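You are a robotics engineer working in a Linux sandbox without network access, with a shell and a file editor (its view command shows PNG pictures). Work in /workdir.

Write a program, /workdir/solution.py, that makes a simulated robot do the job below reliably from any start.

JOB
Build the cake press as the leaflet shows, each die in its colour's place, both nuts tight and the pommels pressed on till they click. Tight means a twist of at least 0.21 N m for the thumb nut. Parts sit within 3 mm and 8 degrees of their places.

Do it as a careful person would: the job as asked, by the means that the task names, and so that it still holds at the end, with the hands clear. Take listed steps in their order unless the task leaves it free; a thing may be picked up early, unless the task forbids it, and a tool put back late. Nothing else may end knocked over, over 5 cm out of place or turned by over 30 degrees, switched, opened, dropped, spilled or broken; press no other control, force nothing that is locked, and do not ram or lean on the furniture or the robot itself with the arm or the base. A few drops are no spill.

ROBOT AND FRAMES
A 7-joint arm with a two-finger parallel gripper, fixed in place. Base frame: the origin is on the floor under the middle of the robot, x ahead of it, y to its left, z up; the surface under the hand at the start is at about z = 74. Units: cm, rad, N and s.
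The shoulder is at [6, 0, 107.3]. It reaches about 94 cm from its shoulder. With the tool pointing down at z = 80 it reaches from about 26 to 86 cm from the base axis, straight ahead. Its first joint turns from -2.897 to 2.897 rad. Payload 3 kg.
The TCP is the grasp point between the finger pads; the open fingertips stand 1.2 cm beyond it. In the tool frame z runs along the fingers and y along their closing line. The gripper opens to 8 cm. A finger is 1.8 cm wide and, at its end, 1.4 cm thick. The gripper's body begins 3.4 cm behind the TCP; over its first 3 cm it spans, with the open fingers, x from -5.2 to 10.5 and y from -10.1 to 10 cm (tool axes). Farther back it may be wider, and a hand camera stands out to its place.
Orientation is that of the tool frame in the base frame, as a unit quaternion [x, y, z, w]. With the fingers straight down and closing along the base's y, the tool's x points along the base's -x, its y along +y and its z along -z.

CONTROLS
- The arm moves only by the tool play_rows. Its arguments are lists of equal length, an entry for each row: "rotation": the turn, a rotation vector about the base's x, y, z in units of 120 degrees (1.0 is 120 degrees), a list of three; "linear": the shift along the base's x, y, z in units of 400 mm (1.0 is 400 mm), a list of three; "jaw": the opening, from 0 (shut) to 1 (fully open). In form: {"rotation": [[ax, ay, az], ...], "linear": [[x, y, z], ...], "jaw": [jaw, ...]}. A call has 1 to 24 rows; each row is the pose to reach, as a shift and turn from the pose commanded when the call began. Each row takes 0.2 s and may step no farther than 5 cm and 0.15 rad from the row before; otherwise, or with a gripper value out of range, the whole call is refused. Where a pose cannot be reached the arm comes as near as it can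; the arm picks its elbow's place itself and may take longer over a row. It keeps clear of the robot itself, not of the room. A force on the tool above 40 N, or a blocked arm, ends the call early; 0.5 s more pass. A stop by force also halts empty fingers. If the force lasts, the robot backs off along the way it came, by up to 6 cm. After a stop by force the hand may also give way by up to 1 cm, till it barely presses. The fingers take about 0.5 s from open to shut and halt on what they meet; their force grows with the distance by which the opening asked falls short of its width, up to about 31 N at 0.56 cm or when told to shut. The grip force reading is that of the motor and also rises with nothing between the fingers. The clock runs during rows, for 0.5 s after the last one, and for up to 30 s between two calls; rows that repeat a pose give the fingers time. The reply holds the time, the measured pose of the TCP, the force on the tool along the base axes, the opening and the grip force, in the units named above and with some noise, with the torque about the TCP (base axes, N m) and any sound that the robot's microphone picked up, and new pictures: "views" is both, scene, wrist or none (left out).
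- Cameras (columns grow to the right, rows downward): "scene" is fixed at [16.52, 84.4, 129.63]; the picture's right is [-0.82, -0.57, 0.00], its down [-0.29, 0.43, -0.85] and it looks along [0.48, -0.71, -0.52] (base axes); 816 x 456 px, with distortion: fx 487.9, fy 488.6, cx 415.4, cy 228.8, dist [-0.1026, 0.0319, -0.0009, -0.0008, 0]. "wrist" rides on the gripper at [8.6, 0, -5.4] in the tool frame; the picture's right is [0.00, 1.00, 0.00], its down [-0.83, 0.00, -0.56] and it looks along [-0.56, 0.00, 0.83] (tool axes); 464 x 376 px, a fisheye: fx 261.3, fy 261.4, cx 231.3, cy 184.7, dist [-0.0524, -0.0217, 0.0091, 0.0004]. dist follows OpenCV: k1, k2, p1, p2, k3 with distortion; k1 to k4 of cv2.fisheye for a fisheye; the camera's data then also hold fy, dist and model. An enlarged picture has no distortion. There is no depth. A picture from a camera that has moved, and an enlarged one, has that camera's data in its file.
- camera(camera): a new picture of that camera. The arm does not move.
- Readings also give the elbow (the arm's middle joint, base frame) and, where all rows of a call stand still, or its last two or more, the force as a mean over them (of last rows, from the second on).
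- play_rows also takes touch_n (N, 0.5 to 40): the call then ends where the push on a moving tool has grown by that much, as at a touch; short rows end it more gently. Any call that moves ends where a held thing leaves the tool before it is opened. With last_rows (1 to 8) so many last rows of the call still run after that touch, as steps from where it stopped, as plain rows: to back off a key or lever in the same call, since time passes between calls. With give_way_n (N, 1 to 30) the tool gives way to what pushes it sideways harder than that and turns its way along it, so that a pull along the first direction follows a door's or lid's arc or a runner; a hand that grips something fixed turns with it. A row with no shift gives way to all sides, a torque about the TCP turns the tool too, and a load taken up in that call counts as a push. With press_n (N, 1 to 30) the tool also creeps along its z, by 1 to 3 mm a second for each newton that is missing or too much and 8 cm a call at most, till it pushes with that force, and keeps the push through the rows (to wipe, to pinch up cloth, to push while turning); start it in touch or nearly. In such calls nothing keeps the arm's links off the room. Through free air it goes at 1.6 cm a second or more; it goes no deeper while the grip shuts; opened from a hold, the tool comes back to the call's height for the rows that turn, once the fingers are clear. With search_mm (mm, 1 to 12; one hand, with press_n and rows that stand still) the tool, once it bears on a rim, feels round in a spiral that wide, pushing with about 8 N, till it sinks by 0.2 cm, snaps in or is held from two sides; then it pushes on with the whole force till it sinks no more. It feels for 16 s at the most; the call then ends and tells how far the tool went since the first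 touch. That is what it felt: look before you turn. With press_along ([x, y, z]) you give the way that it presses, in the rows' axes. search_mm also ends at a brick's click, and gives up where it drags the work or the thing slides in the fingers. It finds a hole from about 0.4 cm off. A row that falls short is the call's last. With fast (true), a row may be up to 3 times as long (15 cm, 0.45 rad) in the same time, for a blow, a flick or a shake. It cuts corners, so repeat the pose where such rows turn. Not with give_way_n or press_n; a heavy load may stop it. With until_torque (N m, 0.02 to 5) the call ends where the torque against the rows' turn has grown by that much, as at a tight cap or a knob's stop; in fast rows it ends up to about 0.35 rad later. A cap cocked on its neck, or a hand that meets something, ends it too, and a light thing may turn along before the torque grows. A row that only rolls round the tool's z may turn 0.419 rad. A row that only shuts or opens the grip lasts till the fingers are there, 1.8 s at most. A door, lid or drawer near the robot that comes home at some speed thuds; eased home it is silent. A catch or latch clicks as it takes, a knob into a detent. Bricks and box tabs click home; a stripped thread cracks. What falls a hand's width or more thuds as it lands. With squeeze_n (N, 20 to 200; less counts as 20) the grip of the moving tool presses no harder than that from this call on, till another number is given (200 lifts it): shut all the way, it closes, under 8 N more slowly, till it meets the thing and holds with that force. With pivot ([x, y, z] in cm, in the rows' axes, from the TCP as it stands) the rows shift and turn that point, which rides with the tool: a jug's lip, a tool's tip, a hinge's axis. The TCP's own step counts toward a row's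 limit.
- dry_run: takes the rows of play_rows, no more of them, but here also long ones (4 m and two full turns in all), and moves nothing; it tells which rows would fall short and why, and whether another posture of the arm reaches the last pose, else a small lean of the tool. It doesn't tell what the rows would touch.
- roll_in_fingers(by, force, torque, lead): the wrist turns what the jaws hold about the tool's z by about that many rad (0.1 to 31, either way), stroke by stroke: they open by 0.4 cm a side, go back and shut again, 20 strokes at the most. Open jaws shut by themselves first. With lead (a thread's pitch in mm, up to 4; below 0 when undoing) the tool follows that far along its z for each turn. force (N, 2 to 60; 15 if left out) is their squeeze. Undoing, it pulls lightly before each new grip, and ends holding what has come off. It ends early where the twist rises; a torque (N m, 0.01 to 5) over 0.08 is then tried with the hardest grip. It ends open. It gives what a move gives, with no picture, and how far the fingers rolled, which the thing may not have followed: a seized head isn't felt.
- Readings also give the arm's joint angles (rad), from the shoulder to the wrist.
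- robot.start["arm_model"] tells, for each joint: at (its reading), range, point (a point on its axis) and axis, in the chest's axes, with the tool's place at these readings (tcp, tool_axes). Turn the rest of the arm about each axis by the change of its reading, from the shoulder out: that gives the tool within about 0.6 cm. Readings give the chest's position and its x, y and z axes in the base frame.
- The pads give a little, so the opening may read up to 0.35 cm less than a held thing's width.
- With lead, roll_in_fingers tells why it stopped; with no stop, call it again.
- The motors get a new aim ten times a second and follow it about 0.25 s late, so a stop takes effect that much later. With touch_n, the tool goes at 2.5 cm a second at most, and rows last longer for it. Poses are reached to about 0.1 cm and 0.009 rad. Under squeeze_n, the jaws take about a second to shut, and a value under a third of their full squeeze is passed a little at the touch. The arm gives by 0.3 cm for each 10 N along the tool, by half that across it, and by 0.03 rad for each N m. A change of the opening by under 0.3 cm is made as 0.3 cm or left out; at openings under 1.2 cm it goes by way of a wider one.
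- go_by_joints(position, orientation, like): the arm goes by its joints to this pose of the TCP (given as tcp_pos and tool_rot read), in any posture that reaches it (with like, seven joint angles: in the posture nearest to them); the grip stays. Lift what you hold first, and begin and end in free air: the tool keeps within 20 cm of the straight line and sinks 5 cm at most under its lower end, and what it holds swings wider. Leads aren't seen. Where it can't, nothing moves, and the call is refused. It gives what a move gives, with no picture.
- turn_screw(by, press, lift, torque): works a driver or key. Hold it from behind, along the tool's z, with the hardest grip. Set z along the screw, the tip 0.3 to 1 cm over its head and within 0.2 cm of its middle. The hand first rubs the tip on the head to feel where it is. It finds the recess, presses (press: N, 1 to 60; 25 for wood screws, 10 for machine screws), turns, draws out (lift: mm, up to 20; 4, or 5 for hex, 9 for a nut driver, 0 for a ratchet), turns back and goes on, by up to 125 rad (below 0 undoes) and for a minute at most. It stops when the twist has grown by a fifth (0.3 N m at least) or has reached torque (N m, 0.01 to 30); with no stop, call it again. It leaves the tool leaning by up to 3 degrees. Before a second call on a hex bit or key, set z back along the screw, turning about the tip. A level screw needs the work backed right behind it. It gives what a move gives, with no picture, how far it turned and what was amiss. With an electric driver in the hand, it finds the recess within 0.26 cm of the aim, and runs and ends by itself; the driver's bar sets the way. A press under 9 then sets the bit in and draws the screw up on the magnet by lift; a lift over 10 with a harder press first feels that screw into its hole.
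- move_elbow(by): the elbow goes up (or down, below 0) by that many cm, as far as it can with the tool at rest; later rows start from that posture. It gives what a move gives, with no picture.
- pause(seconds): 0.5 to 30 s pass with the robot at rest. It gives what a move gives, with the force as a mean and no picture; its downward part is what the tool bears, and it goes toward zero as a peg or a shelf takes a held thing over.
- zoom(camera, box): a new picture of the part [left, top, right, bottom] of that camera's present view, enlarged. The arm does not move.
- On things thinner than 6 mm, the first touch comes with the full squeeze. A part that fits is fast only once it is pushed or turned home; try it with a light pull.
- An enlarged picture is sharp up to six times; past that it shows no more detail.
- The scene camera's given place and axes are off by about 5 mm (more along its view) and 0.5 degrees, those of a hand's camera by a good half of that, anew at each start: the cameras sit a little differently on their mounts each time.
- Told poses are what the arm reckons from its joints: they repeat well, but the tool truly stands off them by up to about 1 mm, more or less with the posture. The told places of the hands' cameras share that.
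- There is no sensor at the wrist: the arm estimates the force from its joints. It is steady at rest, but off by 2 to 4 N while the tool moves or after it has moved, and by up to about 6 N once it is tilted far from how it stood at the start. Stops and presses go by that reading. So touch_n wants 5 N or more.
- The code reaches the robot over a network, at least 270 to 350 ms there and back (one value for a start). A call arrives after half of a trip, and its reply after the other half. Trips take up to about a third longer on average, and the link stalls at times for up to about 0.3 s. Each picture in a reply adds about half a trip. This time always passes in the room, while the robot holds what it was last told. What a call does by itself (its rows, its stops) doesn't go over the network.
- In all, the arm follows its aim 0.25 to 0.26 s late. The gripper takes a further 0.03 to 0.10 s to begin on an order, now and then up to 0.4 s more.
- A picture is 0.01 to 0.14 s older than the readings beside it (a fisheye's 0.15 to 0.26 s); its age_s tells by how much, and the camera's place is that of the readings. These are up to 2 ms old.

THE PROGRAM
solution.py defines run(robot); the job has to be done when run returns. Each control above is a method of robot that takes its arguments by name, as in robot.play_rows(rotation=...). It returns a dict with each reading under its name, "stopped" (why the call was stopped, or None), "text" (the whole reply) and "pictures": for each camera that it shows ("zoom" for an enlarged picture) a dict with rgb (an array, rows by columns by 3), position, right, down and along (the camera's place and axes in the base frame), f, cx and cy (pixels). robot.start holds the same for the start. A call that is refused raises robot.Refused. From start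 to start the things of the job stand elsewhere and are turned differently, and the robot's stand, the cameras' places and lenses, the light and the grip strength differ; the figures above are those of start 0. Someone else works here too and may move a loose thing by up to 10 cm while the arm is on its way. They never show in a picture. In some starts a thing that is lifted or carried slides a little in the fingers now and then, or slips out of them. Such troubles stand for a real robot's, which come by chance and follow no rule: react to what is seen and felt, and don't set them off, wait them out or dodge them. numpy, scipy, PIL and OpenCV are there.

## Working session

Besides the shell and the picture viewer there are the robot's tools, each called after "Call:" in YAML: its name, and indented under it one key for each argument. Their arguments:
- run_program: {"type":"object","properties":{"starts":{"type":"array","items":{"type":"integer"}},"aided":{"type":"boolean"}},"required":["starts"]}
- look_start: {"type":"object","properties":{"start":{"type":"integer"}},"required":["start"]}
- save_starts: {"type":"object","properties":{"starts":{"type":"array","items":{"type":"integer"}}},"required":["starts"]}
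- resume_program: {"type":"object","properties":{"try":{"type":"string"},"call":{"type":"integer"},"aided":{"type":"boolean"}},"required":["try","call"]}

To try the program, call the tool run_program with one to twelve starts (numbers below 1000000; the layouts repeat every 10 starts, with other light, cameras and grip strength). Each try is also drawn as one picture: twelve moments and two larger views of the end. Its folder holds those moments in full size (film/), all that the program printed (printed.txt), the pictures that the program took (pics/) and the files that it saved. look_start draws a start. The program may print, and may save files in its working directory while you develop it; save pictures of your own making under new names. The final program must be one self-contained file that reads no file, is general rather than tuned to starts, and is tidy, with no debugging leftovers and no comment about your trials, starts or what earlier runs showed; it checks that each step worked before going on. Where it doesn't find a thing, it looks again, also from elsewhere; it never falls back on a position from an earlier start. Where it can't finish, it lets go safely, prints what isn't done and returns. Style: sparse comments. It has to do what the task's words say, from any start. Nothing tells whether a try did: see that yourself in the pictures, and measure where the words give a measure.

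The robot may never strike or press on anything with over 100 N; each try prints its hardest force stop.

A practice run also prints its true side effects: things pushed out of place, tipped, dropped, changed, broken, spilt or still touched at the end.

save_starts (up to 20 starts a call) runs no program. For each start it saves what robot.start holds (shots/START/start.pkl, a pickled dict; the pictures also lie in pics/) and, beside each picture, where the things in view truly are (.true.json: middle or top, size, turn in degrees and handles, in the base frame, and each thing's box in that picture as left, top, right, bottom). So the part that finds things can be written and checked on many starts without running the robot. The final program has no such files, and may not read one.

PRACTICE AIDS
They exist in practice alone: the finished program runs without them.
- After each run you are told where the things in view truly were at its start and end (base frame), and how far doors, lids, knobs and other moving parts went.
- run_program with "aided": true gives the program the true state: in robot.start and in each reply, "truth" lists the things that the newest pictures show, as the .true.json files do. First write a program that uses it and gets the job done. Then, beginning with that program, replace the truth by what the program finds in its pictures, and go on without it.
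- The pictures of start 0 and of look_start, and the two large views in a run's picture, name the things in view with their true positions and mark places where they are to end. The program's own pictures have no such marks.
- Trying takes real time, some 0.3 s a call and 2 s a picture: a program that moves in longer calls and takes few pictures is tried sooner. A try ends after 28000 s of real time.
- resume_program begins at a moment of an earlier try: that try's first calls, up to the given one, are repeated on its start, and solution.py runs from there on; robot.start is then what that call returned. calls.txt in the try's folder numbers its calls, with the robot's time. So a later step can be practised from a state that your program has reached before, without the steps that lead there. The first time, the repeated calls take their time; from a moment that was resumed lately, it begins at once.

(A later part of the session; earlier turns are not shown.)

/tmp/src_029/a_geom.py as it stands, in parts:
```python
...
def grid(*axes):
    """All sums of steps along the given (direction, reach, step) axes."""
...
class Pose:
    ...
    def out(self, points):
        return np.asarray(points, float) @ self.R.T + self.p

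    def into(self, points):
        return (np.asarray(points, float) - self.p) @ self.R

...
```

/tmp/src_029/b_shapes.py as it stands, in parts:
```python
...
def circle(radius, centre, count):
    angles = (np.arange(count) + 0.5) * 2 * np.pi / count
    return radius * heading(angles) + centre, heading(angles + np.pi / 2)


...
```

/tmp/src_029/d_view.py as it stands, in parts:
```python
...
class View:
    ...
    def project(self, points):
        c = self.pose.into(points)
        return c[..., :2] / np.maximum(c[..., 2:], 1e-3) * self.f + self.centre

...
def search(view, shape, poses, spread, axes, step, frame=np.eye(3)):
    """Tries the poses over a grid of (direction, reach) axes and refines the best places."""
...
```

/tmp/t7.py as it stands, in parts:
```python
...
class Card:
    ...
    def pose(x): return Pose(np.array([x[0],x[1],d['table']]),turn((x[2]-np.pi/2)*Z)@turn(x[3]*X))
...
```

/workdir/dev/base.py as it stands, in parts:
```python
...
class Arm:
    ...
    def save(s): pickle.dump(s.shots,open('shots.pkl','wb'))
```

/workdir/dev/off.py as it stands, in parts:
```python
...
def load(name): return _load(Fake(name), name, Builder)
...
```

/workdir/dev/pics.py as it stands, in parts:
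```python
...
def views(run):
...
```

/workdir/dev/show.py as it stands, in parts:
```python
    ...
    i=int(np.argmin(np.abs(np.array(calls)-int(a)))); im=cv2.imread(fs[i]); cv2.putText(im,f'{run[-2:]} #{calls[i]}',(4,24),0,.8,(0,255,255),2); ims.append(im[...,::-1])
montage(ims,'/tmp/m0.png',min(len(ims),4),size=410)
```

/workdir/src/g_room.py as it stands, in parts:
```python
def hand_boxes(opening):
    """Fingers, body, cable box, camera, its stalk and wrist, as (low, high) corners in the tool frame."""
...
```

```bash
cd /workdir; cat src/k_job.py; cat dev/build.sh dev/t_job.py dev/t_stress.py
```

```text
@dataclass
class Step:
    """One part going on; heights are those of its underside over the base's top."""
    kind: Kind
    along: float
    seat: float
    rims: tuple             # heights at which it has to enter something, the first one first
    top: object             # what shows of it when it sits
    target: object = None   # what shows of its seat
    target_at: float = 0.0
    tap: float = 0.0        # the opening at which the fingertips can press on it

    @property
    def entry(self):
        return self.rims[0]


def leaflet():
    stations, stem_top = (0, -PITCH, PITCH), RED.height + PLUNGERS.height
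    bar_top = SHOULDER + BAR.height
    return [Step(PLATE, 0, 0, (STUD_TOP, SHOULDER), PLATE.shape),
            *(Step(kind, x, 0, (PLATE.height, PEG.height), DIE_TOP)
              for kind, x in zip((RED, YELLOW, GREEN), stations)),
            *(Step(TUBES, x, 0, (RED.height, PLATE.height), TUBE_TOP, DIE_TOP, tap=3.4) for x in stations),
            *(Step(PLUNGERS, x, RED.height, (TUBES.height,), STEM_TOP, TUBE_TOP) for x in stations),
            Step(BAR, 0, SHOULDER, (stem_top, STUD_TOP), BAR.shape),
            *(Step(BUSHES, x, bar_top - 1.04, (stem_top, bar_top), FLANGE, STEM_TOP, RED.height, 1.4) for x in stations),
            *(Step(NUTS, x, bar_top, (STUD_TOP,), NUT, STUD) for x in (-SPAN, SPAN)),
            *(Step(POMMELS, x, stem_top - 1.2, (stem_top,), POMMEL, STEM_TOP, RED.height) for x in stations)]


class Builder(Handler):
    """Puts the press together."""
    TWIST, LEAD, TRIES = 0.32, 1.25, 9

    def __init__(self, robot):
        super().__init__(robot)
        self.steps, self.mislaid, self.doubt_base = leaflet(), None, False

    def seat_of(self, step):
        return self.base.pose @ Pose(np.array([step.along, 0, step.seat]))

    def press_before(self, kind):
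        """The press as it will stand when the last part of this kind is fetched."""
        steps = leaflet()
        last = max(i for i, step in enumerate(steps) if step.kind is kind)
        return [Thing(step.kind, self.seat_of(step), True) for step in steps[:last]]

    def make_room(self):
        """Moves the parts aside that the growing press would keep the hand from."""
        room, kinds = self.room, list(dict.fromkeys(step.kind for step in leaflet()))
        for i, kind in enumerate(kinds):
            for thing in room.loose(kind):
                gone = [t for earlier in kinds[:i] for t in room.loose(earlier)]
                with room.imagining(self.press_before(kind), gone):
                    hemmed_in = not self.grasp_for(thing, margin=0.8)
                if hemmed_in and thing in room.things:
                    note('make room', kind.name, thing.pose.p)
                    self.take(thing)
                    self.park()

    def at_seat(self, step, hands, opening):
        """Of the hand's poses at a seat, the one that leaves it most room."""
        seat, twists = self.seat_of(step), [self.arm.stance(hand)[3] for hand in hands]
        hand = self.room.best([(h, 0.1 * abs(t - 0.3) + 0.2 * (t > 2.9)) for h, t in zip(hands, twists)],
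                              hand_boxes(opening), [t for t in self.room.things if t.fitted and t.covers(seat.p, 0)])
        if not hand:
            raise Trouble(f'the hand has no room to fit the {step.kind.name}')
        return hand

    def turns(self, step, pose):
        spins = (0, 180) if step.kind.length else range(0, 360, 5)
        return [pose.moved(0, np.radians(spin) * Z) for spin in spins]

    def aim(self, step):
        """Brings the held part over its seat, from the side of the press, and measures where it has to go."""
        kind, base, arm = step.kind, self.base.pose, self.arm
        hands = [self.holding(pose) for pose in self.turns(step, self.seat_of(step))]
        seat = self.at_seat(step, hands, min(kind.width + 1.2, 8)) @ self.held.pose
        hand = self.at_height(seat, step.entry + 2.1)
        side = self.at_height(seat, 3.5).moved(9 * np.sign(base.into(arm.aim.p)[1]) * base.R[:, 1])
        self.travel(hand, [side] * bool(apart(arm.aim.p, hand.p) > 9 and arm.reaches(side, 1)))
        rim = ball(level(seat.p, base.p[2] + step.entry), min(step.target.radius, kind.width / 2) + 0.5) if step.target else ()
        view = self.check_hold(also=rim)
        if not self.holds_well():
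            raise Trouble(f'the {kind.name} has slid in the fingers')
        if not step.target:
            return seat
        view.cover(arm.pose.out(self.held.points()))
        target = base @ Pose(np.array([step.along, 0, step.target_at]))
        for play in (0.4, 0.9) if step.target is STEM_TOP else (0.16,):
            pose, support = search(view, step.target, [target], [play, play, 0.03, 0, 0, 0], [(X, play), (Y, play)], 0.04)
            note('target', kind.name, support, base.R.T @ (pose.p - target.p), hand.R.T @ (pose.p - target.p), np.degrees(arm.stance(hand)[3]))
            if support > 0.55 and apart(pose.p, target.p) < 1.1 * play:
                return seat.moved(pose.p - target.p)
        return seat

    def height(self):
        return (self.arm.pose @ self.held.pose).p[2] - self.base.pose.p[2]

    def at_height(self, pose, height):
        """The hand's pose that holds the part straight over this pose, at a height above the base."""
        return self.holding(Pose(level(pose.p, self.base.pose.p[2] + height), pose.R))

    def on_rim(self, step):
        return any(-0.25 < self.height() - rim < 0.2 for rim in step.rims)

    def bear_down(self, goal, force):
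        """Goes down to the goal and on, until the hand pushes with this force."""
        arm = self.arm
        goal = goal.moved(-(0.4 + 0.06 * force) * Z)
        return arm.follow([goal], max(0.12, arm.aim.gap(goal)[0] / 23.5), touch_n=force)

    def lower(self, step, seat):
        """Threads the held part onto its seat and pushes it home; tells whether it has gone in."""
        arm, centre = self.arm, Pose(self.seat_of(step).p, seat.R)
        arm.go(self.at_height(seat, step.entry + 0.35), step=0.4)
        path = [self.at_height(seat, step.entry - 0.3)]
        if step.kind is BUSHES:
            # The stem has some play: the bush draws it into the middle of the bar's hole.
            seat = centre
            path += [self.at_height(seat, step.rims[1] + 0.6)]
        if step.entry - step.seat > 3:
            path += [self.at_height(seat, max(step.seat + 1, step.rims[1] + 0.4))]
        if not arm.follow(path, 0.14, touch_n=6):
            self.bear_down(self.holding(seat), 6)
        note('lowered', step.kind.name, self.height() - step.seat, (arm.pose @ self.held.pose).p - seat.p, arm.reading['wrist_force'])
        for _ in step.rims:
            if self.on_rim(step):
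                arm.play([arm.aim] * 3, press_n=12, search_mm=2.5)
                note('searched', self.height() - step.seat, (arm.pose @ self.held.pose).p - seat.p, arm.reading['stopped'])
        if step.kind is not NUTS and step.seat + 0.12 < self.height() < step.entry - 0.1:
            self.bear_down(self.at_height(arm.pose @ self.held.pose, step.seat), 24)
            note('pushed', self.height() - step.seat, (arm.pose @ self.held.pose).p - seat.p, arm.sounds)
            if self.height() < step.seat + 0.3:
                arm.go(arm.aim.moved(level(self.holding(centre).p - arm.aim.p, 0.05)), step=0.1)
        if step.seat - 0.4 < self.height() < step.rims[-1] - 0.25:
            return True
        arm.creep(arm.aim.moved((step.entry + 2.1 - self.height()) * Z))
        return False

    def seen_on_seat(self, step, thing):
        """Looks at a part that was put on, and returns by how much it stands proud."""
        seat = Pose(self.seat_of(step).p, thing.pose.R)
        rise = min(step.entry - step.seat, 2.0)
        points = Thing(step.kind, seat).points()
        points = points[points[:, 2] > seat.p[2] + step.kind.height - 2]
        view = self.eye.look(np.vstack([points + shift for shift in ball(rise / 2 * Z, 0.3 + rise / 2)]))
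        spread, axes = [0.1, 0.1, 0.3, 0, 0, 0.01], [(X, 0.16), (Y, 0.16), (Z, rise / 2 + 0.2)]
        pose, support = max(search(view, step.top, [seat.moved((rise / 2 - 0.1) * Z)], spread, axes, 0.08),
                            fit([view], step.top, seat, spread), key=lambda found: found[1])
        note('seated', step.kind.name, support, self.base.pose.R.T @ (pose.p - seat.p))
        if support < 0.45 or apart(pose.p, seat.p) > 0.4:
            if thing.stray:
                self.room.things.remove(thing)
                self.mislaid = seat.p
            thing.stray = self.doubt_base = True
            raise Trouble(f'the {step.kind.name} was not seen on its seat')
        thing.pose, thing.stray = pose, False
        return pose.p[2] - seat.p[2]

    def hover(self, step, point, opening):
        """Brings the fingertips over a point of the press, and returns the pose in which they touch it."""
        arm, hand = self.arm, Pose(point + 1.2 * Z, self.base.pose.R @ DOWN)
        hand = self.at_seat(step, self.turns(step, hand), opening)
        arm.jaw = opening
        self.travel(hand.moved(Z))
        return hand

    def tap(self, step, thing, force):
        """Presses on a part with the fingertips; returns by how much it then stands proud."""
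        point = thing.pose.out([PITCH / 2 * bool(step.kind.length), 0, step.kind.height])
        hand = self.hover(step, point, step.tap)
        self.bear_down(hand.moved((self.seat_of(step).p[2] - thing.pose.p[2]) * Z), force)
        note('tapped', self.arm.pose.p - hand.p, self.arm.sounds)
        self.arm.go(hand.moved(0.8 * Z), step=0.5)
        self.arm.grip(min(step.kind.width + 1.2, 8))
        return self.seen_on_seat(step, thing)

    def screw(self, step, thing):
        """Runs a nut down its stud until it bears on the bar with the wanted twist."""
        arm, by = self.arm, 25
        for _ in range(8):
            grasp = Pose(level(self.seat_of(step).p, thing.pose.p[2] + NUTS.tips + 1.2),
                         turn(swing(arm.aim.R[:, 2], -Z)) @ arm.aim.R)
            arm.creep(Pose(level(grasp.p, arm.aim.p[2]), grasp.R))
            arm.creep(grasp)
            stopped = arm.call('roll_in_fingers', by=by, force=15, torque=self.TWIST, lead=np.copysign(self.LEAD, by))
            note('rolled', arm.reading['fingers rolled'], stopped, arm.reading['ft_torque'], arm.sounds)
            arm.grip(NUTS.width + 1.2)
            proud, tight = self.seen_on_seat(step, thing), 'torque asked' in str(stopped)
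            if tight and proud < 0.2:
                arm.creep(arm.aim.moved(2.5 * Z))
                return
            by = -7 if tight and by > 0 else 25
        raise Trouble('the thumb nut did not come tight')

    def finish(self, step, thing):
        """Checks a part that is on its seat, and does what it still takes to make it fast."""
        proud = self.seen_on_seat(step, thing)
        if step.kind is NUTS:
            return self.screw(step, thing)
        for force in (30, 38):
            if proud > 0.15 or (step.kind is POMMELS and 'snap' not in self.arm.sounds):
                proud = self.tap(step, thing, force)
        if proud > 0.25:
            self.pick(thing)
            raise Trouble(f'the {step.kind.name} did not go home')

    def on_seat(self, step):
        return next((t for t in self.room.things
                     if t.kind is step.kind and t.fitted and apart(t.pose.p, self.seat_of(step).p) < 2), None)

    def fit_part(self, step):
        thing = self.on_seat(step)
        if thing:
            top = self.seat_of(step).p + (min(step.entry - step.seat, 2) + step.kind.height) * Z
            self.hover(step, top, min(step.kind.width + 1.2, 8))
        else:
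            self.fetch(step.kind)
            self.arm.sounds = ''
            if not any(self.lower(step, self.aim(step)) for _ in range(2)):
                self.doubt_base = True
                raise Trouble(f'the {step.kind.name} did not go onto its seat')
            thing = self.let_go(True)
        self.finish(step, thing)

    def recover(self, step):
        """After a mishap: draws back, sets down what the hand still holds, and looks for what it has lost."""
        arm = self.arm
        if self.held and not arm.loaded:
            lost, self.held = arm.pose @ self.held.pose, None
            if step and apart(lost.p, self.seat_of(step).p) < 2 and not self.on_seat(step):
                self.room.things.append(Thing(step.kind, self.seat_of(step), fitted=True))
            else:
                self.mislaid = lost.p
        arm.follow([arm.aim @ Pose(-2.5 * Z)], 0.5, touch_n=8)
        if self.held:
            self.check_hold(strict=False)
            self.park()
        arm.jaw = 8.0 if arm.pose.p[2] > self.room.table + 18 else arm.jaw
        if self.doubt_base:
            self.doubt_base = False
            self.follow_base()
        if self.mislaid is not None:
            place, self.mislaid = self.mislaid, None
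            self.take_stock(self.look_over(place))

    def persist(self, action, step=None):
        """Does something, and after a mishap sets things right and tries again."""
        for attempt in range(self.TRIES):
            try:
                if attempt:
                    self.recover(step)
                return action(step) if step else action()
            except Trouble as trouble:
                note('TROUBLE', trouble)
                print(f'Try {attempt + 1}: {trouble}.')
        raise Trouble(f'{self.TRIES} tries failed')

    def build(self):
        self.persist(self.gauge)
        self.persist(self.survey)
        with suppress(Trouble):
            self.persist(self.make_room)
        while self.steps:
            note('STEP', _dump(self, f'state{19 - len(self.steps):02d}.pkl'))
            self.persist(self.fit_part, self.steps[0])
            self.steps.pop(0)

    def withdraw(self):
        """Ends with the hand empty and well above the table."""
        arm = self.arm
        with suppress(Trouble):
            if arm.loaded:
                self.park()
        with suppress(Trouble):
            if arm.loaded:
                arm.follow([Pose(level(arm.aim.p, self.room.table), arm.aim.R)], 0.5, touch_n=5)
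                self.let_go(False)
        with suppress(Trouble):
            arm.follow([arm.aim.moved(max(self.room.table + 28 - arm.aim.p[2], 0) * Z)], 1)
            arm.grip(8)


def run(robot):
    builder = Builder(robot)
    try:
        builder.build()
        print('The press is built.')
    except Trouble as trouble:
        print(f'Stopped, as {trouble}. Not fitted: {", ".join(step.kind.name for step in builder.steps)}.')
    finally:
        builder.withdraw()
#!/bin/bash
# build.sh [extra file]: development build
cd /workdir && cat src/[a-y]_*.py dev/state.py $1 dev/harness.py > solution.py && python -c "import ast;ast.parse(open('/workdir/solution.py').read())"

# ---- development only: emulated drops ----
_RNG = [None]; _PLAN = {}; _INJ = [None]
def _plan(robot):
    rng = _RNG[0] = np.random.default_rng(int(np.asarray(robot.start['pictures']['scene']['rgb']).sum()))
    for i in rng.choice(np.arange(0, 19), 5, replace=False): _PLAN[int(i)] = ('move', float(rng.uniform(0.12, 0.8)))
    _PLAN[int(rng.choice([1, 2, 3, 4, 5, 6, 7, 8, 9]))] = ('tip', 0)
    note('PLAN', sorted(_PLAN.items()))
_play = Arm.play
def play(self, poses, **o):
    if _INJ[0] is None or len(poses) < 5: return _play(self, poses, **o)
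    (frac, width), _INJ[0] = _INJ[0], None
    k = max(int(frac * len(poses)), 1); first = max(k - 20, 0)
    if first: _play(self, poses[:first])
    rows, aim = poses[first:k + 2], self.aim
    note('INJECT at', rows[min(k - first, len(rows) - 1)].p)
    self.reading = self.robot.play_rows(linear=[((r.p - aim.p) / 40).tolist() for r in rows], rotation=[(turn_of(r.R @ aim.R.T) / np.radians(120)).tolist() for r in rows],
        jaw=[0 if i < k - first else min((width + 0.9) / 8, 1) for i in range(len(rows))])
    self.aim = self.pose
    return _play(self, [self.aim] * 4)
Arm.play = play
_aim = Builder.aim
def aim(self, step):
    what = _PLAN.pop(19 - len(self.steps), None); arm = self.arm
    if what and what[0] == 'move': _INJ[0] = (what[1], step.kind.width)
    if what and what[0] == 'tip':
        p = arm.aim.p; away = [level(arm.shoulder + r * heading(arm.bearing(p) + a), self.room.table) for r in (52, 60, 68) for a in np.arange(-1, 1, .1)]
        free = self.room.open_table(); spot = max(away, key=lambda q: min(free(q[None]), 12) - 0.02 * apart(q, p))
        self.travel(arm.at(spot + 18 * Z, np.pi / 2)); R = turn(np.radians(68 if step.kind is not PLUNGERS else 45) * arm.aim.R[:, 1]) @ arm.aim.R
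        arm.go(Pose(arm.aim.p, R))
        low = min(arm.aim.out(self.held.points())[:, 2].min(), arm.aim.out(corners(hand_boxes(5)))[:, 2].min())
        arm.follow([arm.aim.moved((self.room.table + 2 - low) * Z)], 0.5, touch_n=10)
        note('INJECT tip', arm.aim.p, np.degrees((arm.aim @ self.held.pose).tilt))
        arm.loaded = False; arm.grip(8); arm.go(arm.aim.moved(12 * Z)); arm.go(arm.at(arm.aim.p, np.pi / 2)); arm.loaded = True; arm.grip(0)
    return _aim(self, step)
Builder.aim = aim
_run0 = run
def run(robot):
    _plan(robot); _run0(robot)
```

View /workdir/start0/pics/000_scene.png

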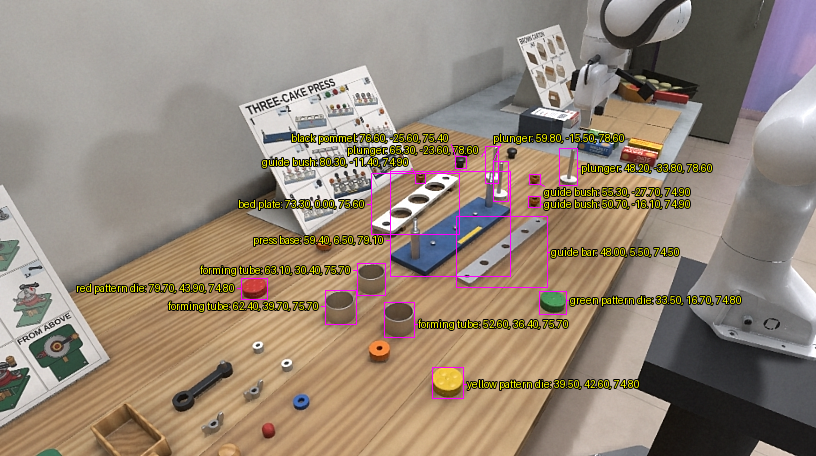

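```bash
cd /workdir; cat /tmp/t7.py; cat dev/off.py dev/pics.py dev/lg.sh dev/harness.py dev/state.py; ls runs | tail -30
```

```text
exec(open('/workdir/dev/pics.py').read())
class Card:
    rough=0.03
    def __init__(s,W):
        t=np.linspace(0.5,16,40); u=np.linspace(-W/2+.5,W/2-.5,60)
        s.points=np.vstack([np.outer(u,X),np.outer(t,Y)+W/2*X,np.outer(t,Y)-W/2*X]); s.tangents=np.vstack([np.tile(X,(60,1)),np.tile(Y,(80,1))])
    def edges(s,eye): return s.points, across(s.points,s.tangents,eye)
res={}
for run in ('029_start29','027_start19','029_start21'):
    get,d=views('runs/'+run)
    ns=[int(l.split()[0][1:]) for l in open(f'runs/{run}/raw.txt') if ' zoom ' in l]
    vs=[get(n) for n in ns if 30<n<80]; vs=[v for v in vs if v.f<600 and v.pose.p[2]>117 and v.pose.p[0]>52]
    # bright, unsaturated component
    masks=[]
    for v in vs:
        G=Ground(v,d['table']); lab,n=ndimage.label(ndimage.binary_opening(G.inside&~G.wood&(G.points[...,0]>80),iterations=2))
        masks.append((G,ndimage.binary_fill_holes(lab>0)))
    def pose(x): return Pose(np.array([x[0],x[1],d['table']]),turn((x[2]-np.pi/2)*Z)@turn(x[3]*X))
    best=None
    for x0 in np.arange(80,92,.7):
      for y0 in np.arange(-20,12,1.0):
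        for yaw in np.arange(-.2,.21,.05):
            for k in (1.05,):
                P=pose([x0,y0,yaw,k]); c=Card(40); c.points
                o=np.vstack([np.tile(Y,(60,1)),np.tile(-X,(40,1)),np.tile(X,(40,1))])*.9
                s=0
                for G,m in masks:
                    a,b=P.out(c.points+o)[None,::4],P.out(c.points-o)[None,::4]
                    s+=((G.at(a,m)-G.at(b,m))*G.at(b,G.inside)*G.at(a,G.inside)).sum()
                if not best or s>best[0]: best=(s,[x0,y0,yaw,k])
    out=[]
    for W in (38,39,40,41,42):
      for k in (.9,1.0,1.1,1.2):
        p,s=fit(vs,Card(W),pose([*best[1][:3],k]),[1,1,0.05,.2,0.01,.1],pose([*best[1][:3],0]).R,reaches=(14,12,9,7,5,4,3,2)); out.append((s,W,p))
    s,W,p=max(out,key=lambda o:o[0]); print(run,len(vs),round(s,2),W,p.p,'slope',np.degrees(p.tilt),'yaw',np.degrees(p.yaw)); res[run]=(W,p.p,p.R)
pickle.dump(res,open('/tmp/cards.pkl','wb'))
# offline: load a state without a robot
import sys; sys.path.insert(0,'/workdir/dev')
from common import *
exec(open('/workdir/dev/state.py').read())
def note(*a): print(*a)
class Fake:
    def __init__(s, name):
        d=pickle.load(open(name,'rb'))
        s.start=dict(tcp_pos=d['aim'][0], tool_rot=Rotation.from_matrix(d['aim'][1]).as_quat(), opening=d['jaw'])
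def load(name): return _load(Fake(name), name, Builder)
import common
np.set_printoptions(precision=2, suppress=True, legacy='1.25')
common.note = note
# offline access to a run's enlarged pictures by call number
import sys; sys.path.insert(0,'/workdir/dev')
exec(open('/workdir/dev/off.py').read())
import re, os
from PIL import Image
MARGIN=.08
def views(run):
    calls=[]; tcp=None
    for l in open(f'{run}/raw.txt'):
        n=int(l.split()[0][1:])
        if ' zoom ' in l: calls.append((n,tcp,op))
        elif ' camera ' not in l and ' dry_run ' not in l:
            m=re.search(r'\} [\d.]+ \[([^\]]*)\] \[[^\]]*\] ([\d.]+)',l); tcp=np.array(m.group(1).split(),float); op=float(m.group(2))
    fs=sorted(glob.glob(f'{run}/pics/*_zoom.png'),key=lambda f:int(os.path.basename(f).split('_')[0]))
    assert len(fs)==len(calls),(len(fs),len(calls))
    d=pickle.load(open(sorted(glob.glob(f'{run}/state*.pkl'))[-1],'rb')); mount=Pose(*d['mount'])
    def get(n):
        i=[c[0] for c in calls].index(n); s=json.load(open(fs[i][:-3]+'json')); s['rgb']=np.array(Image.open(fs[i]).convert('RGB'))
        t=Pose(calls[i][1],told(s).R); hand=Pose(t.p,t.R@d['axes'].T); cam=t@mount
        boxes=hand_boxes(calls[i][2])[:6]+np.array([[-MARGIN],[MARGIN]]); eye=hand.into(cam.p)
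        def hidden(places):
            rays = hand.into(places) - eye
            cuts = (boxes[:, :, None] - eye) / np.where(np.abs(rays) < 1e-9, 1e-9, rays)
            enter, leave = cuts.min(1).max(-1), cuts.max(1).min(-1)
            return ((enter < np.minimum(leave, 1)) & (leave > 0)).any(0)
        v=View(s,cam,hidden); v.hand=hand
        return v
    return get,d
def centre_at(v,z):
    r=v.pose.R@np.r_[(v.size/2-v.centre)/v.f,1]; return v.pose.p+r*(z-v.pose.p[2])/r[2]
#!/bin/bash
# lg.sh RUN : shortened log
sed 's/stopped in row \([0-9]*\): the force on the tool changed.*as far along as the tool got/TOUCH\1/; s/; the commanded pose is now the measured one//' /workdir/runs/$1/${2:-log}.txt | cut -c1-${3:-200}


# ---- development only ----
import pickle as _pk, time as _tm
_T0 = _tm.time(); _N = [0]; _LOG = []
def _fmt(a):
    if isinstance(a, (float, np.floating)): return f'{a:.3f}'.rstrip('0').rstrip('.')
    if isinstance(a, (list, tuple, np.ndarray)): return '[' + ' '.join(_fmt(x) for x in a) + ']'
    if isinstance(a, Pose): return _fmt(a.p) + _fmt(np.round(np.degrees(turn_of(a.R)), 2))
    return str(a)
def note(*a):
    with open('log.txt', 'a') as f: f.write(f'#{_C[0]} ' + ' '.join(_fmt(x) for x in a) + '\n')
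def _overlay(v, shape, pose):
    im = np.clip(v.rgb * min(2.0, 110 / v.rgb.mean()), 0, 255).astype(np.uint8)
    P, N = v.edges(shape, pose)
    if len(P):
        o, w = v.offsets(P, N, 2); ok = (abs(o) < max(1.1 * v.pixel(P), .015)) & (w > .2)
        for u, g in zip(v.project(P), ok): cv2.circle(im, tuple(np.round(u * 16).astype(int)), 16, (0, 255, 255) if g else (255, 0, 255), -1, cv2.LINE_AA, 4)
    return im
_search = search
def search(view, shape, poses, *a, **k):
    r = _search(view, shape, poses, *a, **k)
    im = _overlay(view, shape, r[0]); _N[0] += 1
    cv2.putText(im, f'#{_C[0]} {r[1]:.2f}', (4, 20), 0, .7, (255, 255, 0), 2)
    cv2.imwrite(f'fit_{_C[0]:04d}_{_N[0]:03d}.jpg', im[..., ::-1])
    return r
_C = [0]
class _Spy:
    def __init__(s, r): s._r = r; s.start = r.start; s.Refused = r.Refused
    def __getattr__(s, n):
        f = getattr(s._r, n)
        def g(**k):
            _C[0] += 1
            r = f(**k)
            with open('raw.txt', 'a') as o:
                o.write(f"#{_C[0]} {n} {len(k.get('jaw', []))} { {a: b for a, b in k.items() if a not in ('jaw', 'linear', 'rotation', 'box')} } " + ' '.join(_fmt(r.get(x)) for x in ('clock', 'tcp_pos', 'wrist_force', 'opening', 'grasp_force', 'joint angles', 'stopped') if x in r) + '\n')
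            with open('texts.txt', 'a') as o: o.write(f"#{_C[0]} {n}\n{r['text']}\n")
            return r
        return g
_run = run
def run(robot):
    try: _run(_Spy(robot))
    finally: note('end', _tm.time() - _T0, _tm.process_time())

_KINDS = {k.name: k for k in (*ROUND, PLATE, BAR, STAND, REST)}
def _dump(b, name):
    import pickle
    th = lambda t: (t.kind.name, t.pose.p, t.pose.R, t.fitted, t.stray, t.support, t.perched)
    pickle.dump(dict(mount=(b.eye.mount.p, b.eye.mount.R), axes=b.eye.axes, lens=(b.eye.lens, b.eye.distortion, b.eye.size), table=b.room.table, things=[th(t) for t in b.room.things],
        held=th(b.held) if b.held else None, seen=b.room.seen, wood=b.room.wood, clutter=b.room.clutter, aim=(b.arm.aim.p, b.arm.aim.R), jaw=b.arm.jaw, shoulder=b.arm.shoulder, left=len(b.steps)), open(name, 'wb'))
    return name
def _load(robot, name, cls):
    import pickle
    d = pickle.load(open(name, 'rb')); th = lambda t: Thing(_KINDS[t[0]], Pose(t[1], t[2]), *t[3:])
    b = cls.__new__(cls); a = b.arm = Arm.__new__(Arm); e = b.eye = Eye.__new__(Eye)
    a.robot, a.reading, a.jaw, a.aim, a.shoulder = robot, robot.start, d['jaw'], Pose(*d['aim']), d['shoulder']
    a.loaded, a.sounds, a.shunned = bool(d['held']), '', []
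    if 'tcp_pos' not in a.reading: a.reading = robot.pause(seconds=0.5)
    if a.aim.gap(a.pose)[0] > 0.5: note('DIVERGED', a.aim.p, a.pose.p); a.aim = a.pose
    e.arm, e.axes, e.mount = a, d['axes'], Pose(*d['mount']); e.lens, e.distortion, e.size = d['lens']
    r = b.room = Room(a, d['table']); r.things = [th(t) for t in d['things']]; r.seen, r.wood, r.clutter = d['seen'], d['wood'], d['clutter']
    b.base = [t for t in r.things if t.kind is STAND][0]; b.held = th(d['held']) if d['held'] else None
    b.kept_clear = []
    b.surveyed, b.mislaid, b.doubt_base, b.steps = True, None, False, leaflet()[19 - d.get('left', 19):]
    return b
020_start0
021_start0
022_start1
022_start2
022_start3
022_start5
023_start1
024_start4
024_start6
024_start7
025_start9
026_start9
027_start14
027_start16
027_start19
027_start8
028_start20
028_start21
028_start22
028_start23
028_start24
028_start25
028_start27
028_start29
029_start20
029_start21
029_start24
029_start25
029_start27
029_start29
```

```bash
cd /workdir; cat > /tmp/t8.py <<'EOF'
exec(open('/workdir/dev/pics.py').read())
cards=pickle.load(open('/tmp/cards.pkl','rb'))
def tool(run,n):
    t=open(f'runs/{run}/texts.txt').read().split(f'#{n} ')[1].split('\n#')[0]
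    return t
for run,n in (('027_start19',355),('027_start19',354),('029_start29',448),('029_start21',249),('029_start21',255)):
    print(run,n); print(tool(run,n)[:900]); print()
EOF
python /tmp/t8.py
```

```text
027_start19 355
play_rows
clock: 677.5
tcp_pos: [87.93, -25.07, 79.14]
tool_rot: [0.93, -0.182, 0.312, 0.062]
wrist_force: [0.4, 0.2, 0.4]
ft_torque: [0.02, -0.08, 0.3]
opening: 4.08
grasp_force: 0.0
joint angles: [-0.344, 1.218, 0.042, 1.091, -0.361, 0.195, -2.768]
elbow: [36.7, -10.63, 110.48]
joints allow a turn about the tool's z of: [5.585, -1.047]
chest position: [0.0, -0.0, 107.29]
chest axes: [[1.0, 0.0, 0.0], [0.0, 1.0, 0.0], [0.0, 0.0, 1.0]]
stopped in row 3: the force on the tool changed by as much as was asked; the commanded pose now lies on the row's line, as far along as the tool got

027_start19 354
play_rows
clock: 676.1
tcp_pos: [87.55, -24.93, 79.54]
tool_rot: [0.93, -0.181, 0.313, 0.062]
wrist_force: [-1.1, 0.7, 2.9]
ft_torque: [-0.14, -0.14, 0.33]
opening: 4.08
grasp_force: 0.0
joint angles: [-0.342, 1.192, 0.038, 1.134, -0.361, 0.178, -2.763]
elbow: [36.6, -10.6, 111.31]
joints allow a turn about the tool's z of: [5.585, -1.222]
chest position: [0.0, -0.0, 107.29]
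chest axes: [[1.0, 0.0, 0.0001], [0.0, 1.0, 0.0], [-0.0001, 0.0, 1.0]]

029_start29 448
play_rows
clock: 844.1
tcp_pos: [90.4, -26.3, 75.96]
tool_rot: [0.927, -0.14, 0.344, 0.048]
wrist_force: [-3.7, -0.1, 2.4]
ft_torque: [0.2, -0.17, 0.25]
opening: 4.08
grasp_force: 0.2
joint angles: [-0.454, 1.545, 0.342, 0.637, -0.572, 0.298, -2.916]
elbow: [35.8, -11.4, 100.39]
joints allow a turn about the tool's z of: [5.411, -0.698]
chest position: [-0.0, 0.02, 107.31]
chest axes: [[1.0, 0.0, 0.0001], [0.0, 1.0, 0.0], [-0.0001, 0.0, 1.0]]

029_start21 249
play_rows
clock: 483.2
tcp_pos: [88.35, 16.8, 84.98]
tool_rot: [-0.267, 0.945, 0.046, 0.183]
wrist_force: [0.3, 0.4, -0.3]
ft_torque: [-0.17, 0.27, 0.27]
opening: 6.38
grasp_force: 0.0
joint angles: [0.307, 1.094, -0.195, 1.044, 0.443, 0.684, -0.604]
elbow: [36.8, 8.1, 114.6]
joints allow a turn about the tool's z of: [2.793, -3.316]
chest position: [0.0, -0.0, 107.29]
chest axes: [[1.0, 0.0, 0.0], [0.0, 1.0, 0.0], [0.0, 0.0, 1.0]]
stopped in row 6: the force on the tool changed by as much as was asked; the commanded pose now lies on the row's line, as far along as the tool got

029_start21 255
play_rows
clock: 497.9
tcp_pos: [89.24, 17.34, 76.92]
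tool_rot: [-0.269, 0.944, 0.049, 0.183]
wrist_force: [-1.0, 0.1, 1.0]
ft_torque: [-0.11, 0.07, 0.2]
opening: 6.38
grasp_force: 0.1
joint angles: [0.269, 1.347, -0.164, 0.782, 0.424, 0.684, -0.578]
elbow: [37.8, 7.4, 106.4]
joints allow a turn about the tool's z of: [2.793, -3.316]
chest position: [0.0, -0.0, 107.29]
chest axes: [[1.0, 0.0, 0.0], [0.0, 1.0, 0.0], [0.0, 0.0, 1.0]]
stops so far: 1, the hardest at 40 N
stopped in row 11: the force on the tool passed its limit at 40 N (the readings are from after the stop); the commanded pose is now the measured one
```

```bash
cd /workdir; cat > /tmp/t8.py <<'EOF'
exec(open('/workdir/dev/pics.py').read())
cards=pickle.load(open('/tmp/cards.pkl','rb'))
def tool(run,n):
    t=open(f'runs/{run}/texts.txt').read().split(f'#{n} ')[1].split('\n#')[0]
    g=lambda k: np.array(eval(re.search(k+r': (.*)',t).group(1)))
    return Pose(g('tcp_pos'),Rotation.from_quat(g('tool_rot')).as_matrix()), float(g('opening'))
names='f1 f1b f2 f2b body cable camera stalk wrist'.split()
for run,n in (('027_start19',355),('027_start19',354),('029_start29',448),('029_start21',249),('029_start21',255)):
    W,p,R=cards[run]; C=Pose(p,R)
    pts=C.out(grid((X,W/2,.25),(Y,15,.25))+15*Y)
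    h,o=tool(run,n); B=hand_boxes(o); loc=h.into(pts)
    d=np.linalg.norm(np.maximum(np.maximum(B[:,:1]-loc,loc-B[:,1:]),0),axis=2)
    print(run,n,W,p,dict(zip(names,d.min(1).round(1))), C.into(pts[d.min(0).argmin()]))
EOF
python /tmp/t8.py; grep -n "" runs/027_start19/raw.txt | sed -n 348,362p | cut -c1-260
```

```text
027_start19 355 42 [85.37  3.29 74.09] {'f1': 9.0, 'f1b': 8.9, 'f2': 3.8, 'f2b': 2.4, 'body': 0.0, 'cable': 5.6, 'camera': 7.1, 'stalk': 6.6, 'wrist': 5.3} [17.75  7.5  -0.  ]
027_start19 354 42 [85.37  3.29 74.09] {'f1': 8.9, 'f1b': 8.9, 'f2': 3.6, 'f2b': 2.4, 'body': 0.0, 'cable': 5.9, 'camera': 7.1, 'stalk': 6.8, 'wrist': 5.8} [18.  9.  0.]
029_start29 448 42 [85.36  3.24 74.06] {'f1': 10.4, 'f1b': 9.6, 'f2': 6.2, 'f2b': 3.6, 'body': 0.0, 'cable': 5.2, 'camera': 7.3, 'stalk': 6.6, 'wrist': 3.8} [18.25  6.    0.  ]
029_start21 249 42 [85.1  -8.79 74.07] {'f1': 7.4, 'f1b': 7.6, 'f2': 0.0, 'f2b': 0.0, 'body': 0.0, 'cable': 4.0, 'camera': 7.6, 'stalk': 6.2, 'wrist': 3.6} [-21.  13.  -0.]
029_start21 255 42 [85.1  -8.79 74.07] {'f1': 7.3, 'f1b': 6.7, 'f2': 4.1, 'f2b': 1.9, 'body': 0.0, 'cable': 3.0, 'camera': 3.1, 'stalk': 2.4, 'wrist': 0.2} [-21.     7.75  -0.  ]
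348:#348 play_rows 11 {} 660.8 [74.69 -21.41 101.11] [0 0.4 -0.1] 3.69 0.1 [-0.003 0.63 -0.41 1.365 0.264 1.199 -0.143] None
349:#349 zoom 0 {'camera': 'wrist'} None
350:#350 play_rows 24 {} 668.6 [86.83 -24.73 87.39] [-0.3 1.1 -0.2] 4.08 0 [-0.337 0.986 0.042 1.285 -0.274 0.271 -2.662] None
351:#351 play_rows 2 {} 670.6 [87.45 -25.01 86.84] [1 1.3 0.1] 4.08 0 [-0.353 1.023 0.054 1.25 -0.346 0.234 -2.786] None
352:#352 play_rows 15 {'touch_n': 12} 674.5 [87.49 -25.02 79.52] [-0.8 1.8 3.6] 4.08 0.1 [-0.346 1.19 0.04 1.136 -0.361 0.175 -2.766] None
353:#353 zoom 0 {'camera': 'wrist'} None
354:#354 play_rows 1 {} 676.1 [87.55 -24.93 79.54] [-1.1 0.7 2.9] 4.08 0 [-0.342 1.192 0.038 1.134 -0.361 0.178 -2.763] None
355:#355 play_rows 9 {'touch_n': 12} 677.5 [87.93 -25.07 79.14] [0.4 0.2 0.4] 4.08 0 [-0.344 1.218 0.042 1.091 -0.361 0.195 -2.768] stopped in row 3: the force on the tool changed by as much as was asked; the commanded pose now lies on the row's line, as far a
356:#356 play_rows 6 {'touch_n': 8} 679.5 [86.51 -24.44 81.14] [0.9 1.6 1] 4.08 0.1 [-0.333 1.108 0.019 1.246 -0.379 0.15 -2.73] None
357:#357 play_rows 24 {} 685.7 [48.22 -31.49 97.61] [1.8 0.2 1] 4.08 0.1 [-0.309 0.014 -0.339 2.356 0.066 0.649 -0.661] None
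358:#358 play_rows 6 {} 687.7 [39.53 -29.86 101.08] [1.4 0.2 0.8] 4.08 0 [-0.4 -0.229 -0.325 2.48 -0.089 0.878 0.07] None
359:#359 zoom 0 {'camera': 'wrist'} None
360:#360 play_rows 7 {} 691.3 [46.33 -35.84 86.54] [-0.2 -0.1 0.9] 4.08 0 [-0.407 0.321 -0.311 2.258 0.183 0.583 -0.389] None
361:#361 play_rows 17 {'touch_n': 12} 695.5 [46.36 -35.85 78.43] [0 -0.2 0.6] 4.08 0 [-0.468 0.515 -0.229 2.227 0.286 0.426 -0.463] None
362:#362 zoom 0 {'camera': 'wrist'} None
```

```bash
cd /workdir; cat > /tmp/t9.py <<'EOF'
exec(open('/workdir/dev/pics.py').read())
cards=pickle.load(open('/tmp/cards.pkl','rb'))
run='029_start29'; W,p,R=cards[run]; C=Pose(p,R)
get,d=views('runs/'+run)
ns=[int(l.split()[0][1:]) for l in open(f'runs/{run}/raw.txt') if ' zoom ' in l]
vs=[(n,get(n)) for n in ns if 30<n<80]; vs=[(n,v) for n,v in vs if v.f<600 and v.pose.p[2]>117 and v.pose.p[0]>52]
vs=vs[1:4]+[(n,get(n)) for n in ns if 440<n<456][:3]
ims=[]
for n,v in vs:
    im=np.clip(v.rgb*110/v.rgb.mean(),0,255).astype(np.uint8)
    pts=np.vstack([grid((X,W/2,.5)),grid((X,W/2,.5))+29.7*Y,grid((Y,15,.5))+15*Y+W/2*X,grid((Y,15,.5))+15*Y-W/2*X])
    for u in v.project(C.out(pts)): 
        if np.abs(u).max()<3000: cv2.circle(im,tuple(u.astype(int)),2,(255,0,255),-1)
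    cv2.putText(im,str(n),(5,25),0,1,(255,255,0),2)
    ims.append(cv2.resize(im,(480,480)))
while len(ims)<6: ims.append(ims[0]*0)
Image.fromarray(np.vstack([np.hstack(ims[:3]),np.hstack(ims[3:6])])).save('/tmp/m0.png')
EOF
python /tmp/t9.py; grep -n "" runs/029_start29/raw.txt | sed -n 441,454p | cut -c1-220
```

```text
441:#441 play_rows 11 {} 827.9 [74.77 -21.48 101.01] [-3.4 1 0.4] 3.69 0.2 [-0.168 0.604 -0.183 1.367 0.113 1.182 -0.059] None
442:#442 zoom 0 {'camera': 'wrist'} None
443:#443 play_rows 24 {} 834.8 [87.07 -25.23 87.47] [-2.6 0.6 0.2] 4.08 0 [-0.517 1.025 0.26 1.269 -0.578 0.232 -2.597] None
444:#444 play_rows 2 {} 836 [87.81 -25.41 86.82] [-1.9 -0.4 0.1] 4.08 0 [-0.517 1.07 0.258 1.22 -0.649 0.19 -2.719] None
445:#445 play_rows 16 {'touch_n': 12} 840 [87.79 -25.51 79.13] [-2 1.3 0.3] 4.08 0.1 [-0.482 1.25 0.213 1.086 -0.661 0.136 -2.702] None
446:#446 zoom 0 {'camera': 'wrist'} None
447:#447 play_rows 1 {} 841.5 [87.79 -25.5 79.16] [-1.9 1.2 0.4] 4.08 0.1 [-0.482 1.248 0.213 1.086 -0.661 0.136 -2.702] None
448:#448 play_rows 9 {'touch_n': 12} 844.1 [90.4 -26.3 75.96] [-3.7 -0.1 2.4] 4.08 0.2 [-0.454 1.545 0.342 0.637 -0.572 0.298 -2.916] None
449:#449 play_rows 4 {} 846 [90.41 -26.27 75.98] [-3.1 0.5 0.6] 2.46 41.9 [-0.449 1.541 0.33 0.635 -0.578 0.302 -2.906] None
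450:#450 play_rows 12 {} 849.2 [87.09 -25.19 76.17] [-2 -1.4 -0.1] 2.46 42.2 [-0.468 1.299 0.185 1.066 -0.674 0.099 -2.677] None
451:#451 play_rows 4 {} 851 [87.1 -25.17 76.16] [-2.8 -0.2 -0.6] 4.08 0.1 [-0.461 1.297 0.173 1.066 -0.672 0.099 -2.662] None
452:#452 play_rows 8 {'touch_n': 12} 853.4 [84.96 -24.54 78.78] [-2.5 -0.2 2.2] 4.08 0.1 [-0.443 1.141 0.105 1.281 -0.707 0.024 -2.569] None
453:#453 play_rows 24 {} 859 [76.15 -21.83 98.89] [-1.7 0.6 -1.5] 4.08 0.1 [-0.208 0.607 -0.122 1.435 0.082 1.009 -0.478] None
454:#454 play_rows 4 {} 860.6 [74.79 -21.41 101.05] [-1.2 -1.2 0.3] 4.08 0 [-0.161 0.606 -0.192 1.365 0.122 1.183 -0.061] None
```

View /tmp/m0.png

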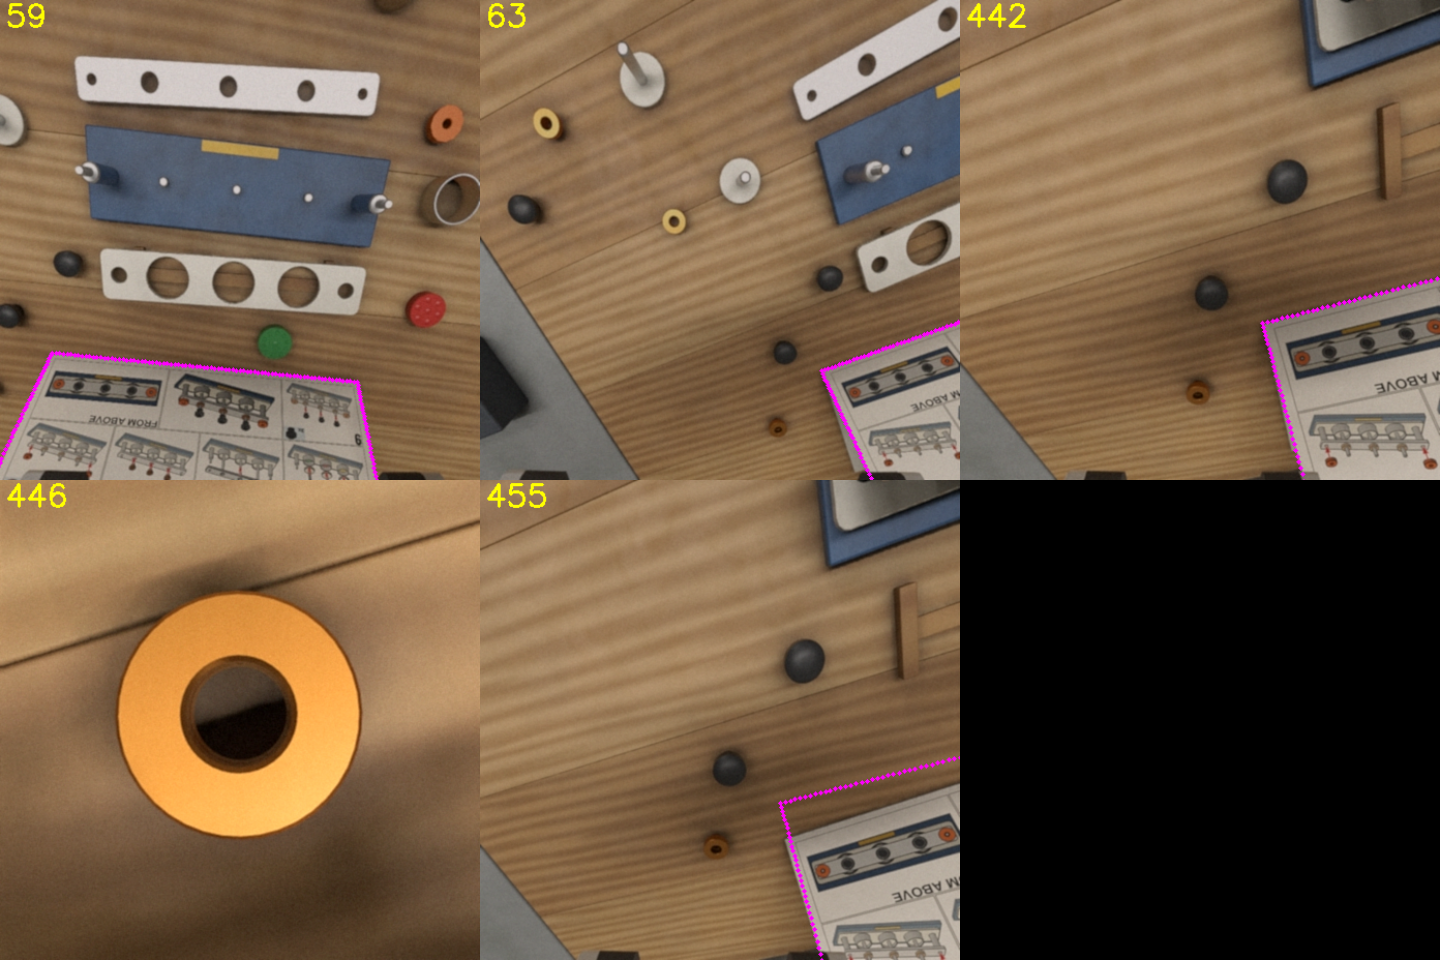

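```bash
cd /workdir; cat dev/fk.py; cat /tmp/far.py; cat dev/cover.py; python - <<'EOF'
import pickle
s=pickle.load(open('/workdir/shots/0/start.pkl','rb'))
print(s['arm_model'])
EOF
```

```text
import pickle, numpy as np
from scipy.spatial.transform import Rotation as Ro
M=pickle.load(open('/workdir/shots/0/start.pkl','rb'))['arm_model']
def fk(q):
    P=np.array(M['point'],float)+[0,0,107.3]; A=np.array(M['axis'],float); tcp=np.array(M['tcp'])+[0,0,107.3]
    for i in range(7):
        R=Ro.from_rotvec(A[i]/np.linalg.norm(A[i])*(q[i]-M['at'][i])).as_matrix(); c=P[i].copy()
        P[i+1:]=(P[i+1:]-c)@R.T+c; A[i+1:]=A[i+1:]@R.T; tcp=R@(tcp-c)+c
    return P,A,tcp
exec(open('/workdir/dev/off.py').read())
b=load('/workdir/runs/027_start19/state13.pkl'); room=b.room; room.things=[b.base]; room.clutter=room.clutter[:0]
for kind in (RED,TUBES,PLUNGERS,BUSHES,NUTS,POMMELS):
    out=[]
    for r in np.arange(84,93,.5):
        t=Thing(kind,Pose(level(b.arm.shoulder+r*heading(1.2),room.table))); g=b.grasp_for(t)
        if not g: break
        st=b.arm.stance(g); out.append(f'{r}:{np.degrees(np.linalg.norm(st[4:])):.0f}/{np.degrees(st[3]):.0f}/{b.arm.posture(g)[3]:.2f}')
    print(kind.name,out[::3][:-1],out[-3:])
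exec(open('/workdir/dev/off.py').read())
import time, multiprocessing as mp, collections
from PIL import Image
RUNS=['029_start27','029_start29','028_start22','028_start23']
STAGE={GREEN:3,TUBES:6,PLUNGERS:9,BUSHES:13,NUTS:15,POMMELS:18}
KINDS=list(STAGE)
def job(a):
    seed,ki=a; kind=KINDS[ki]; rng=np.random.default_rng(seed*10+ki)
    b=load(f'/workdir/runs/{RUNS[seed%4]}/state{STAGE[kind]:02d}.pkl'); room=b.room
    room.things=[t for t in room.things if t.fitted or t.kind in (STAND,REST)]
    obst=room.obstacles(unknown=False); tree=cKDTree(obst); out=[]
    while len(out)<12:
        tilt=rng.choice({GREEN:[0,180],TUBES:[0,90,90],PLUNGERS:[0,102,102],BUSHES:[0,63,63,180],NUTS:[0,40,180],POMMELS:[0,72,72,180]}[kind])
        loc=np.array([rng.uniform(-26,26),rng.choice([-1,1])*rng.uniform(0,18),0])
        p=level(b.base.pose.out(loc),room.table)
        t=Thing(kind,kind.resting(p,turn(rng.uniform(0,6.3)*Z)@turn(np.radians(tilt)*Y)),stray=True); P=t.points()
        if b.base.covers(P[P[:,2]<room.table+2.4],0).any() or tree.query(P)[0].min()<0.35: continue
        t0=time.time()
        r='ok' if b.grasp_for(t) else 'rough' if t.fallen and b.grasp_for(t,b.rough_grasps) else 'pinch' if apart(p,b.arm.shoulder)>82 and b.grasp_for(t,b.pinches) else 'NONE'
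        far=np.sign(apart(p,b.arm.shoulder)-apart(b.base.pose.out([loc[0],0,0]),b.arm.shoulder))
        ax=b.base.pose.R.T@t.pose.R[:,2]
        out.append((kind.name,tilt,r,round(loc[0],1),round(abs(loc[1])*far,1),round(apart(p,b.arm.shoulder),1),round(np.degrees(np.arctan2(ax[1]*np.sign(loc[1])*far,ax[0]))),seed%4,round(time.time()-t0,1)))
    return out
if __name__=='__main__':
    with mp.Pool() as pool: res=sum(pool.map(job,[(s,k) for s in range(int(sys.argv[1])) for k in range(6)]),[])
    c=collections.Counter((r[0],r[1],r[2]) for r in res)
    for k in sorted({k[:2] for k in c}): print(k,{w:c[k+(w,)] for w in ('ok','rough','pinch','NONE') if c[k+(w,)]})
    for r in sorted(res):
        if r[2]=='NONE': print(r)
    print('time',np.mean([r[-1] for r in res]),max(r[-1] for r in res))
{'at': [-0.12689, -0.44384, -0.28501, 2.73528, -0.16319, 0.84264, -0.27768], 'range': [[-2.86234, 2.86234], [-1.72788, 1.72788], [-2.86234, 2.86234], [0.10472, 3.03687], [-2.86234, 2.86234], [-0.57596, 3.12414], [-3.64774, 2.07694]], 'point': [[6.0, 0.0, 0.0], [6.0, 0.0, 0.0], [-7.46, 1.72, 28.54], [-0.66, -1.49, 31.94], [31.73, -12.07, 12.41], [31.73, -12.07, 12.41], [40.18, -14.47, 1.69]], 'axis': [[0.0, 0.0, 1.0], [0.1265, 0.992, 0.0], [-0.426, 0.0543, 0.9031], [0.3733, 0.9198, 0.1208], [0.717, -0.2035, -0.6667], [0.2727, 0.9621, -0.0004], [-0.0016, 0.0001, -1.0]], 'slides': [False, False, False, False, False, False, False], 'tcp': [40.16, -14.47, -8.31], 'tool_axes': [[-1.0, -0.0016, 0.0016], [-0.0016, 1.0, 0.0001], [-0.0016, 0.0001, -1.0]]}
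```

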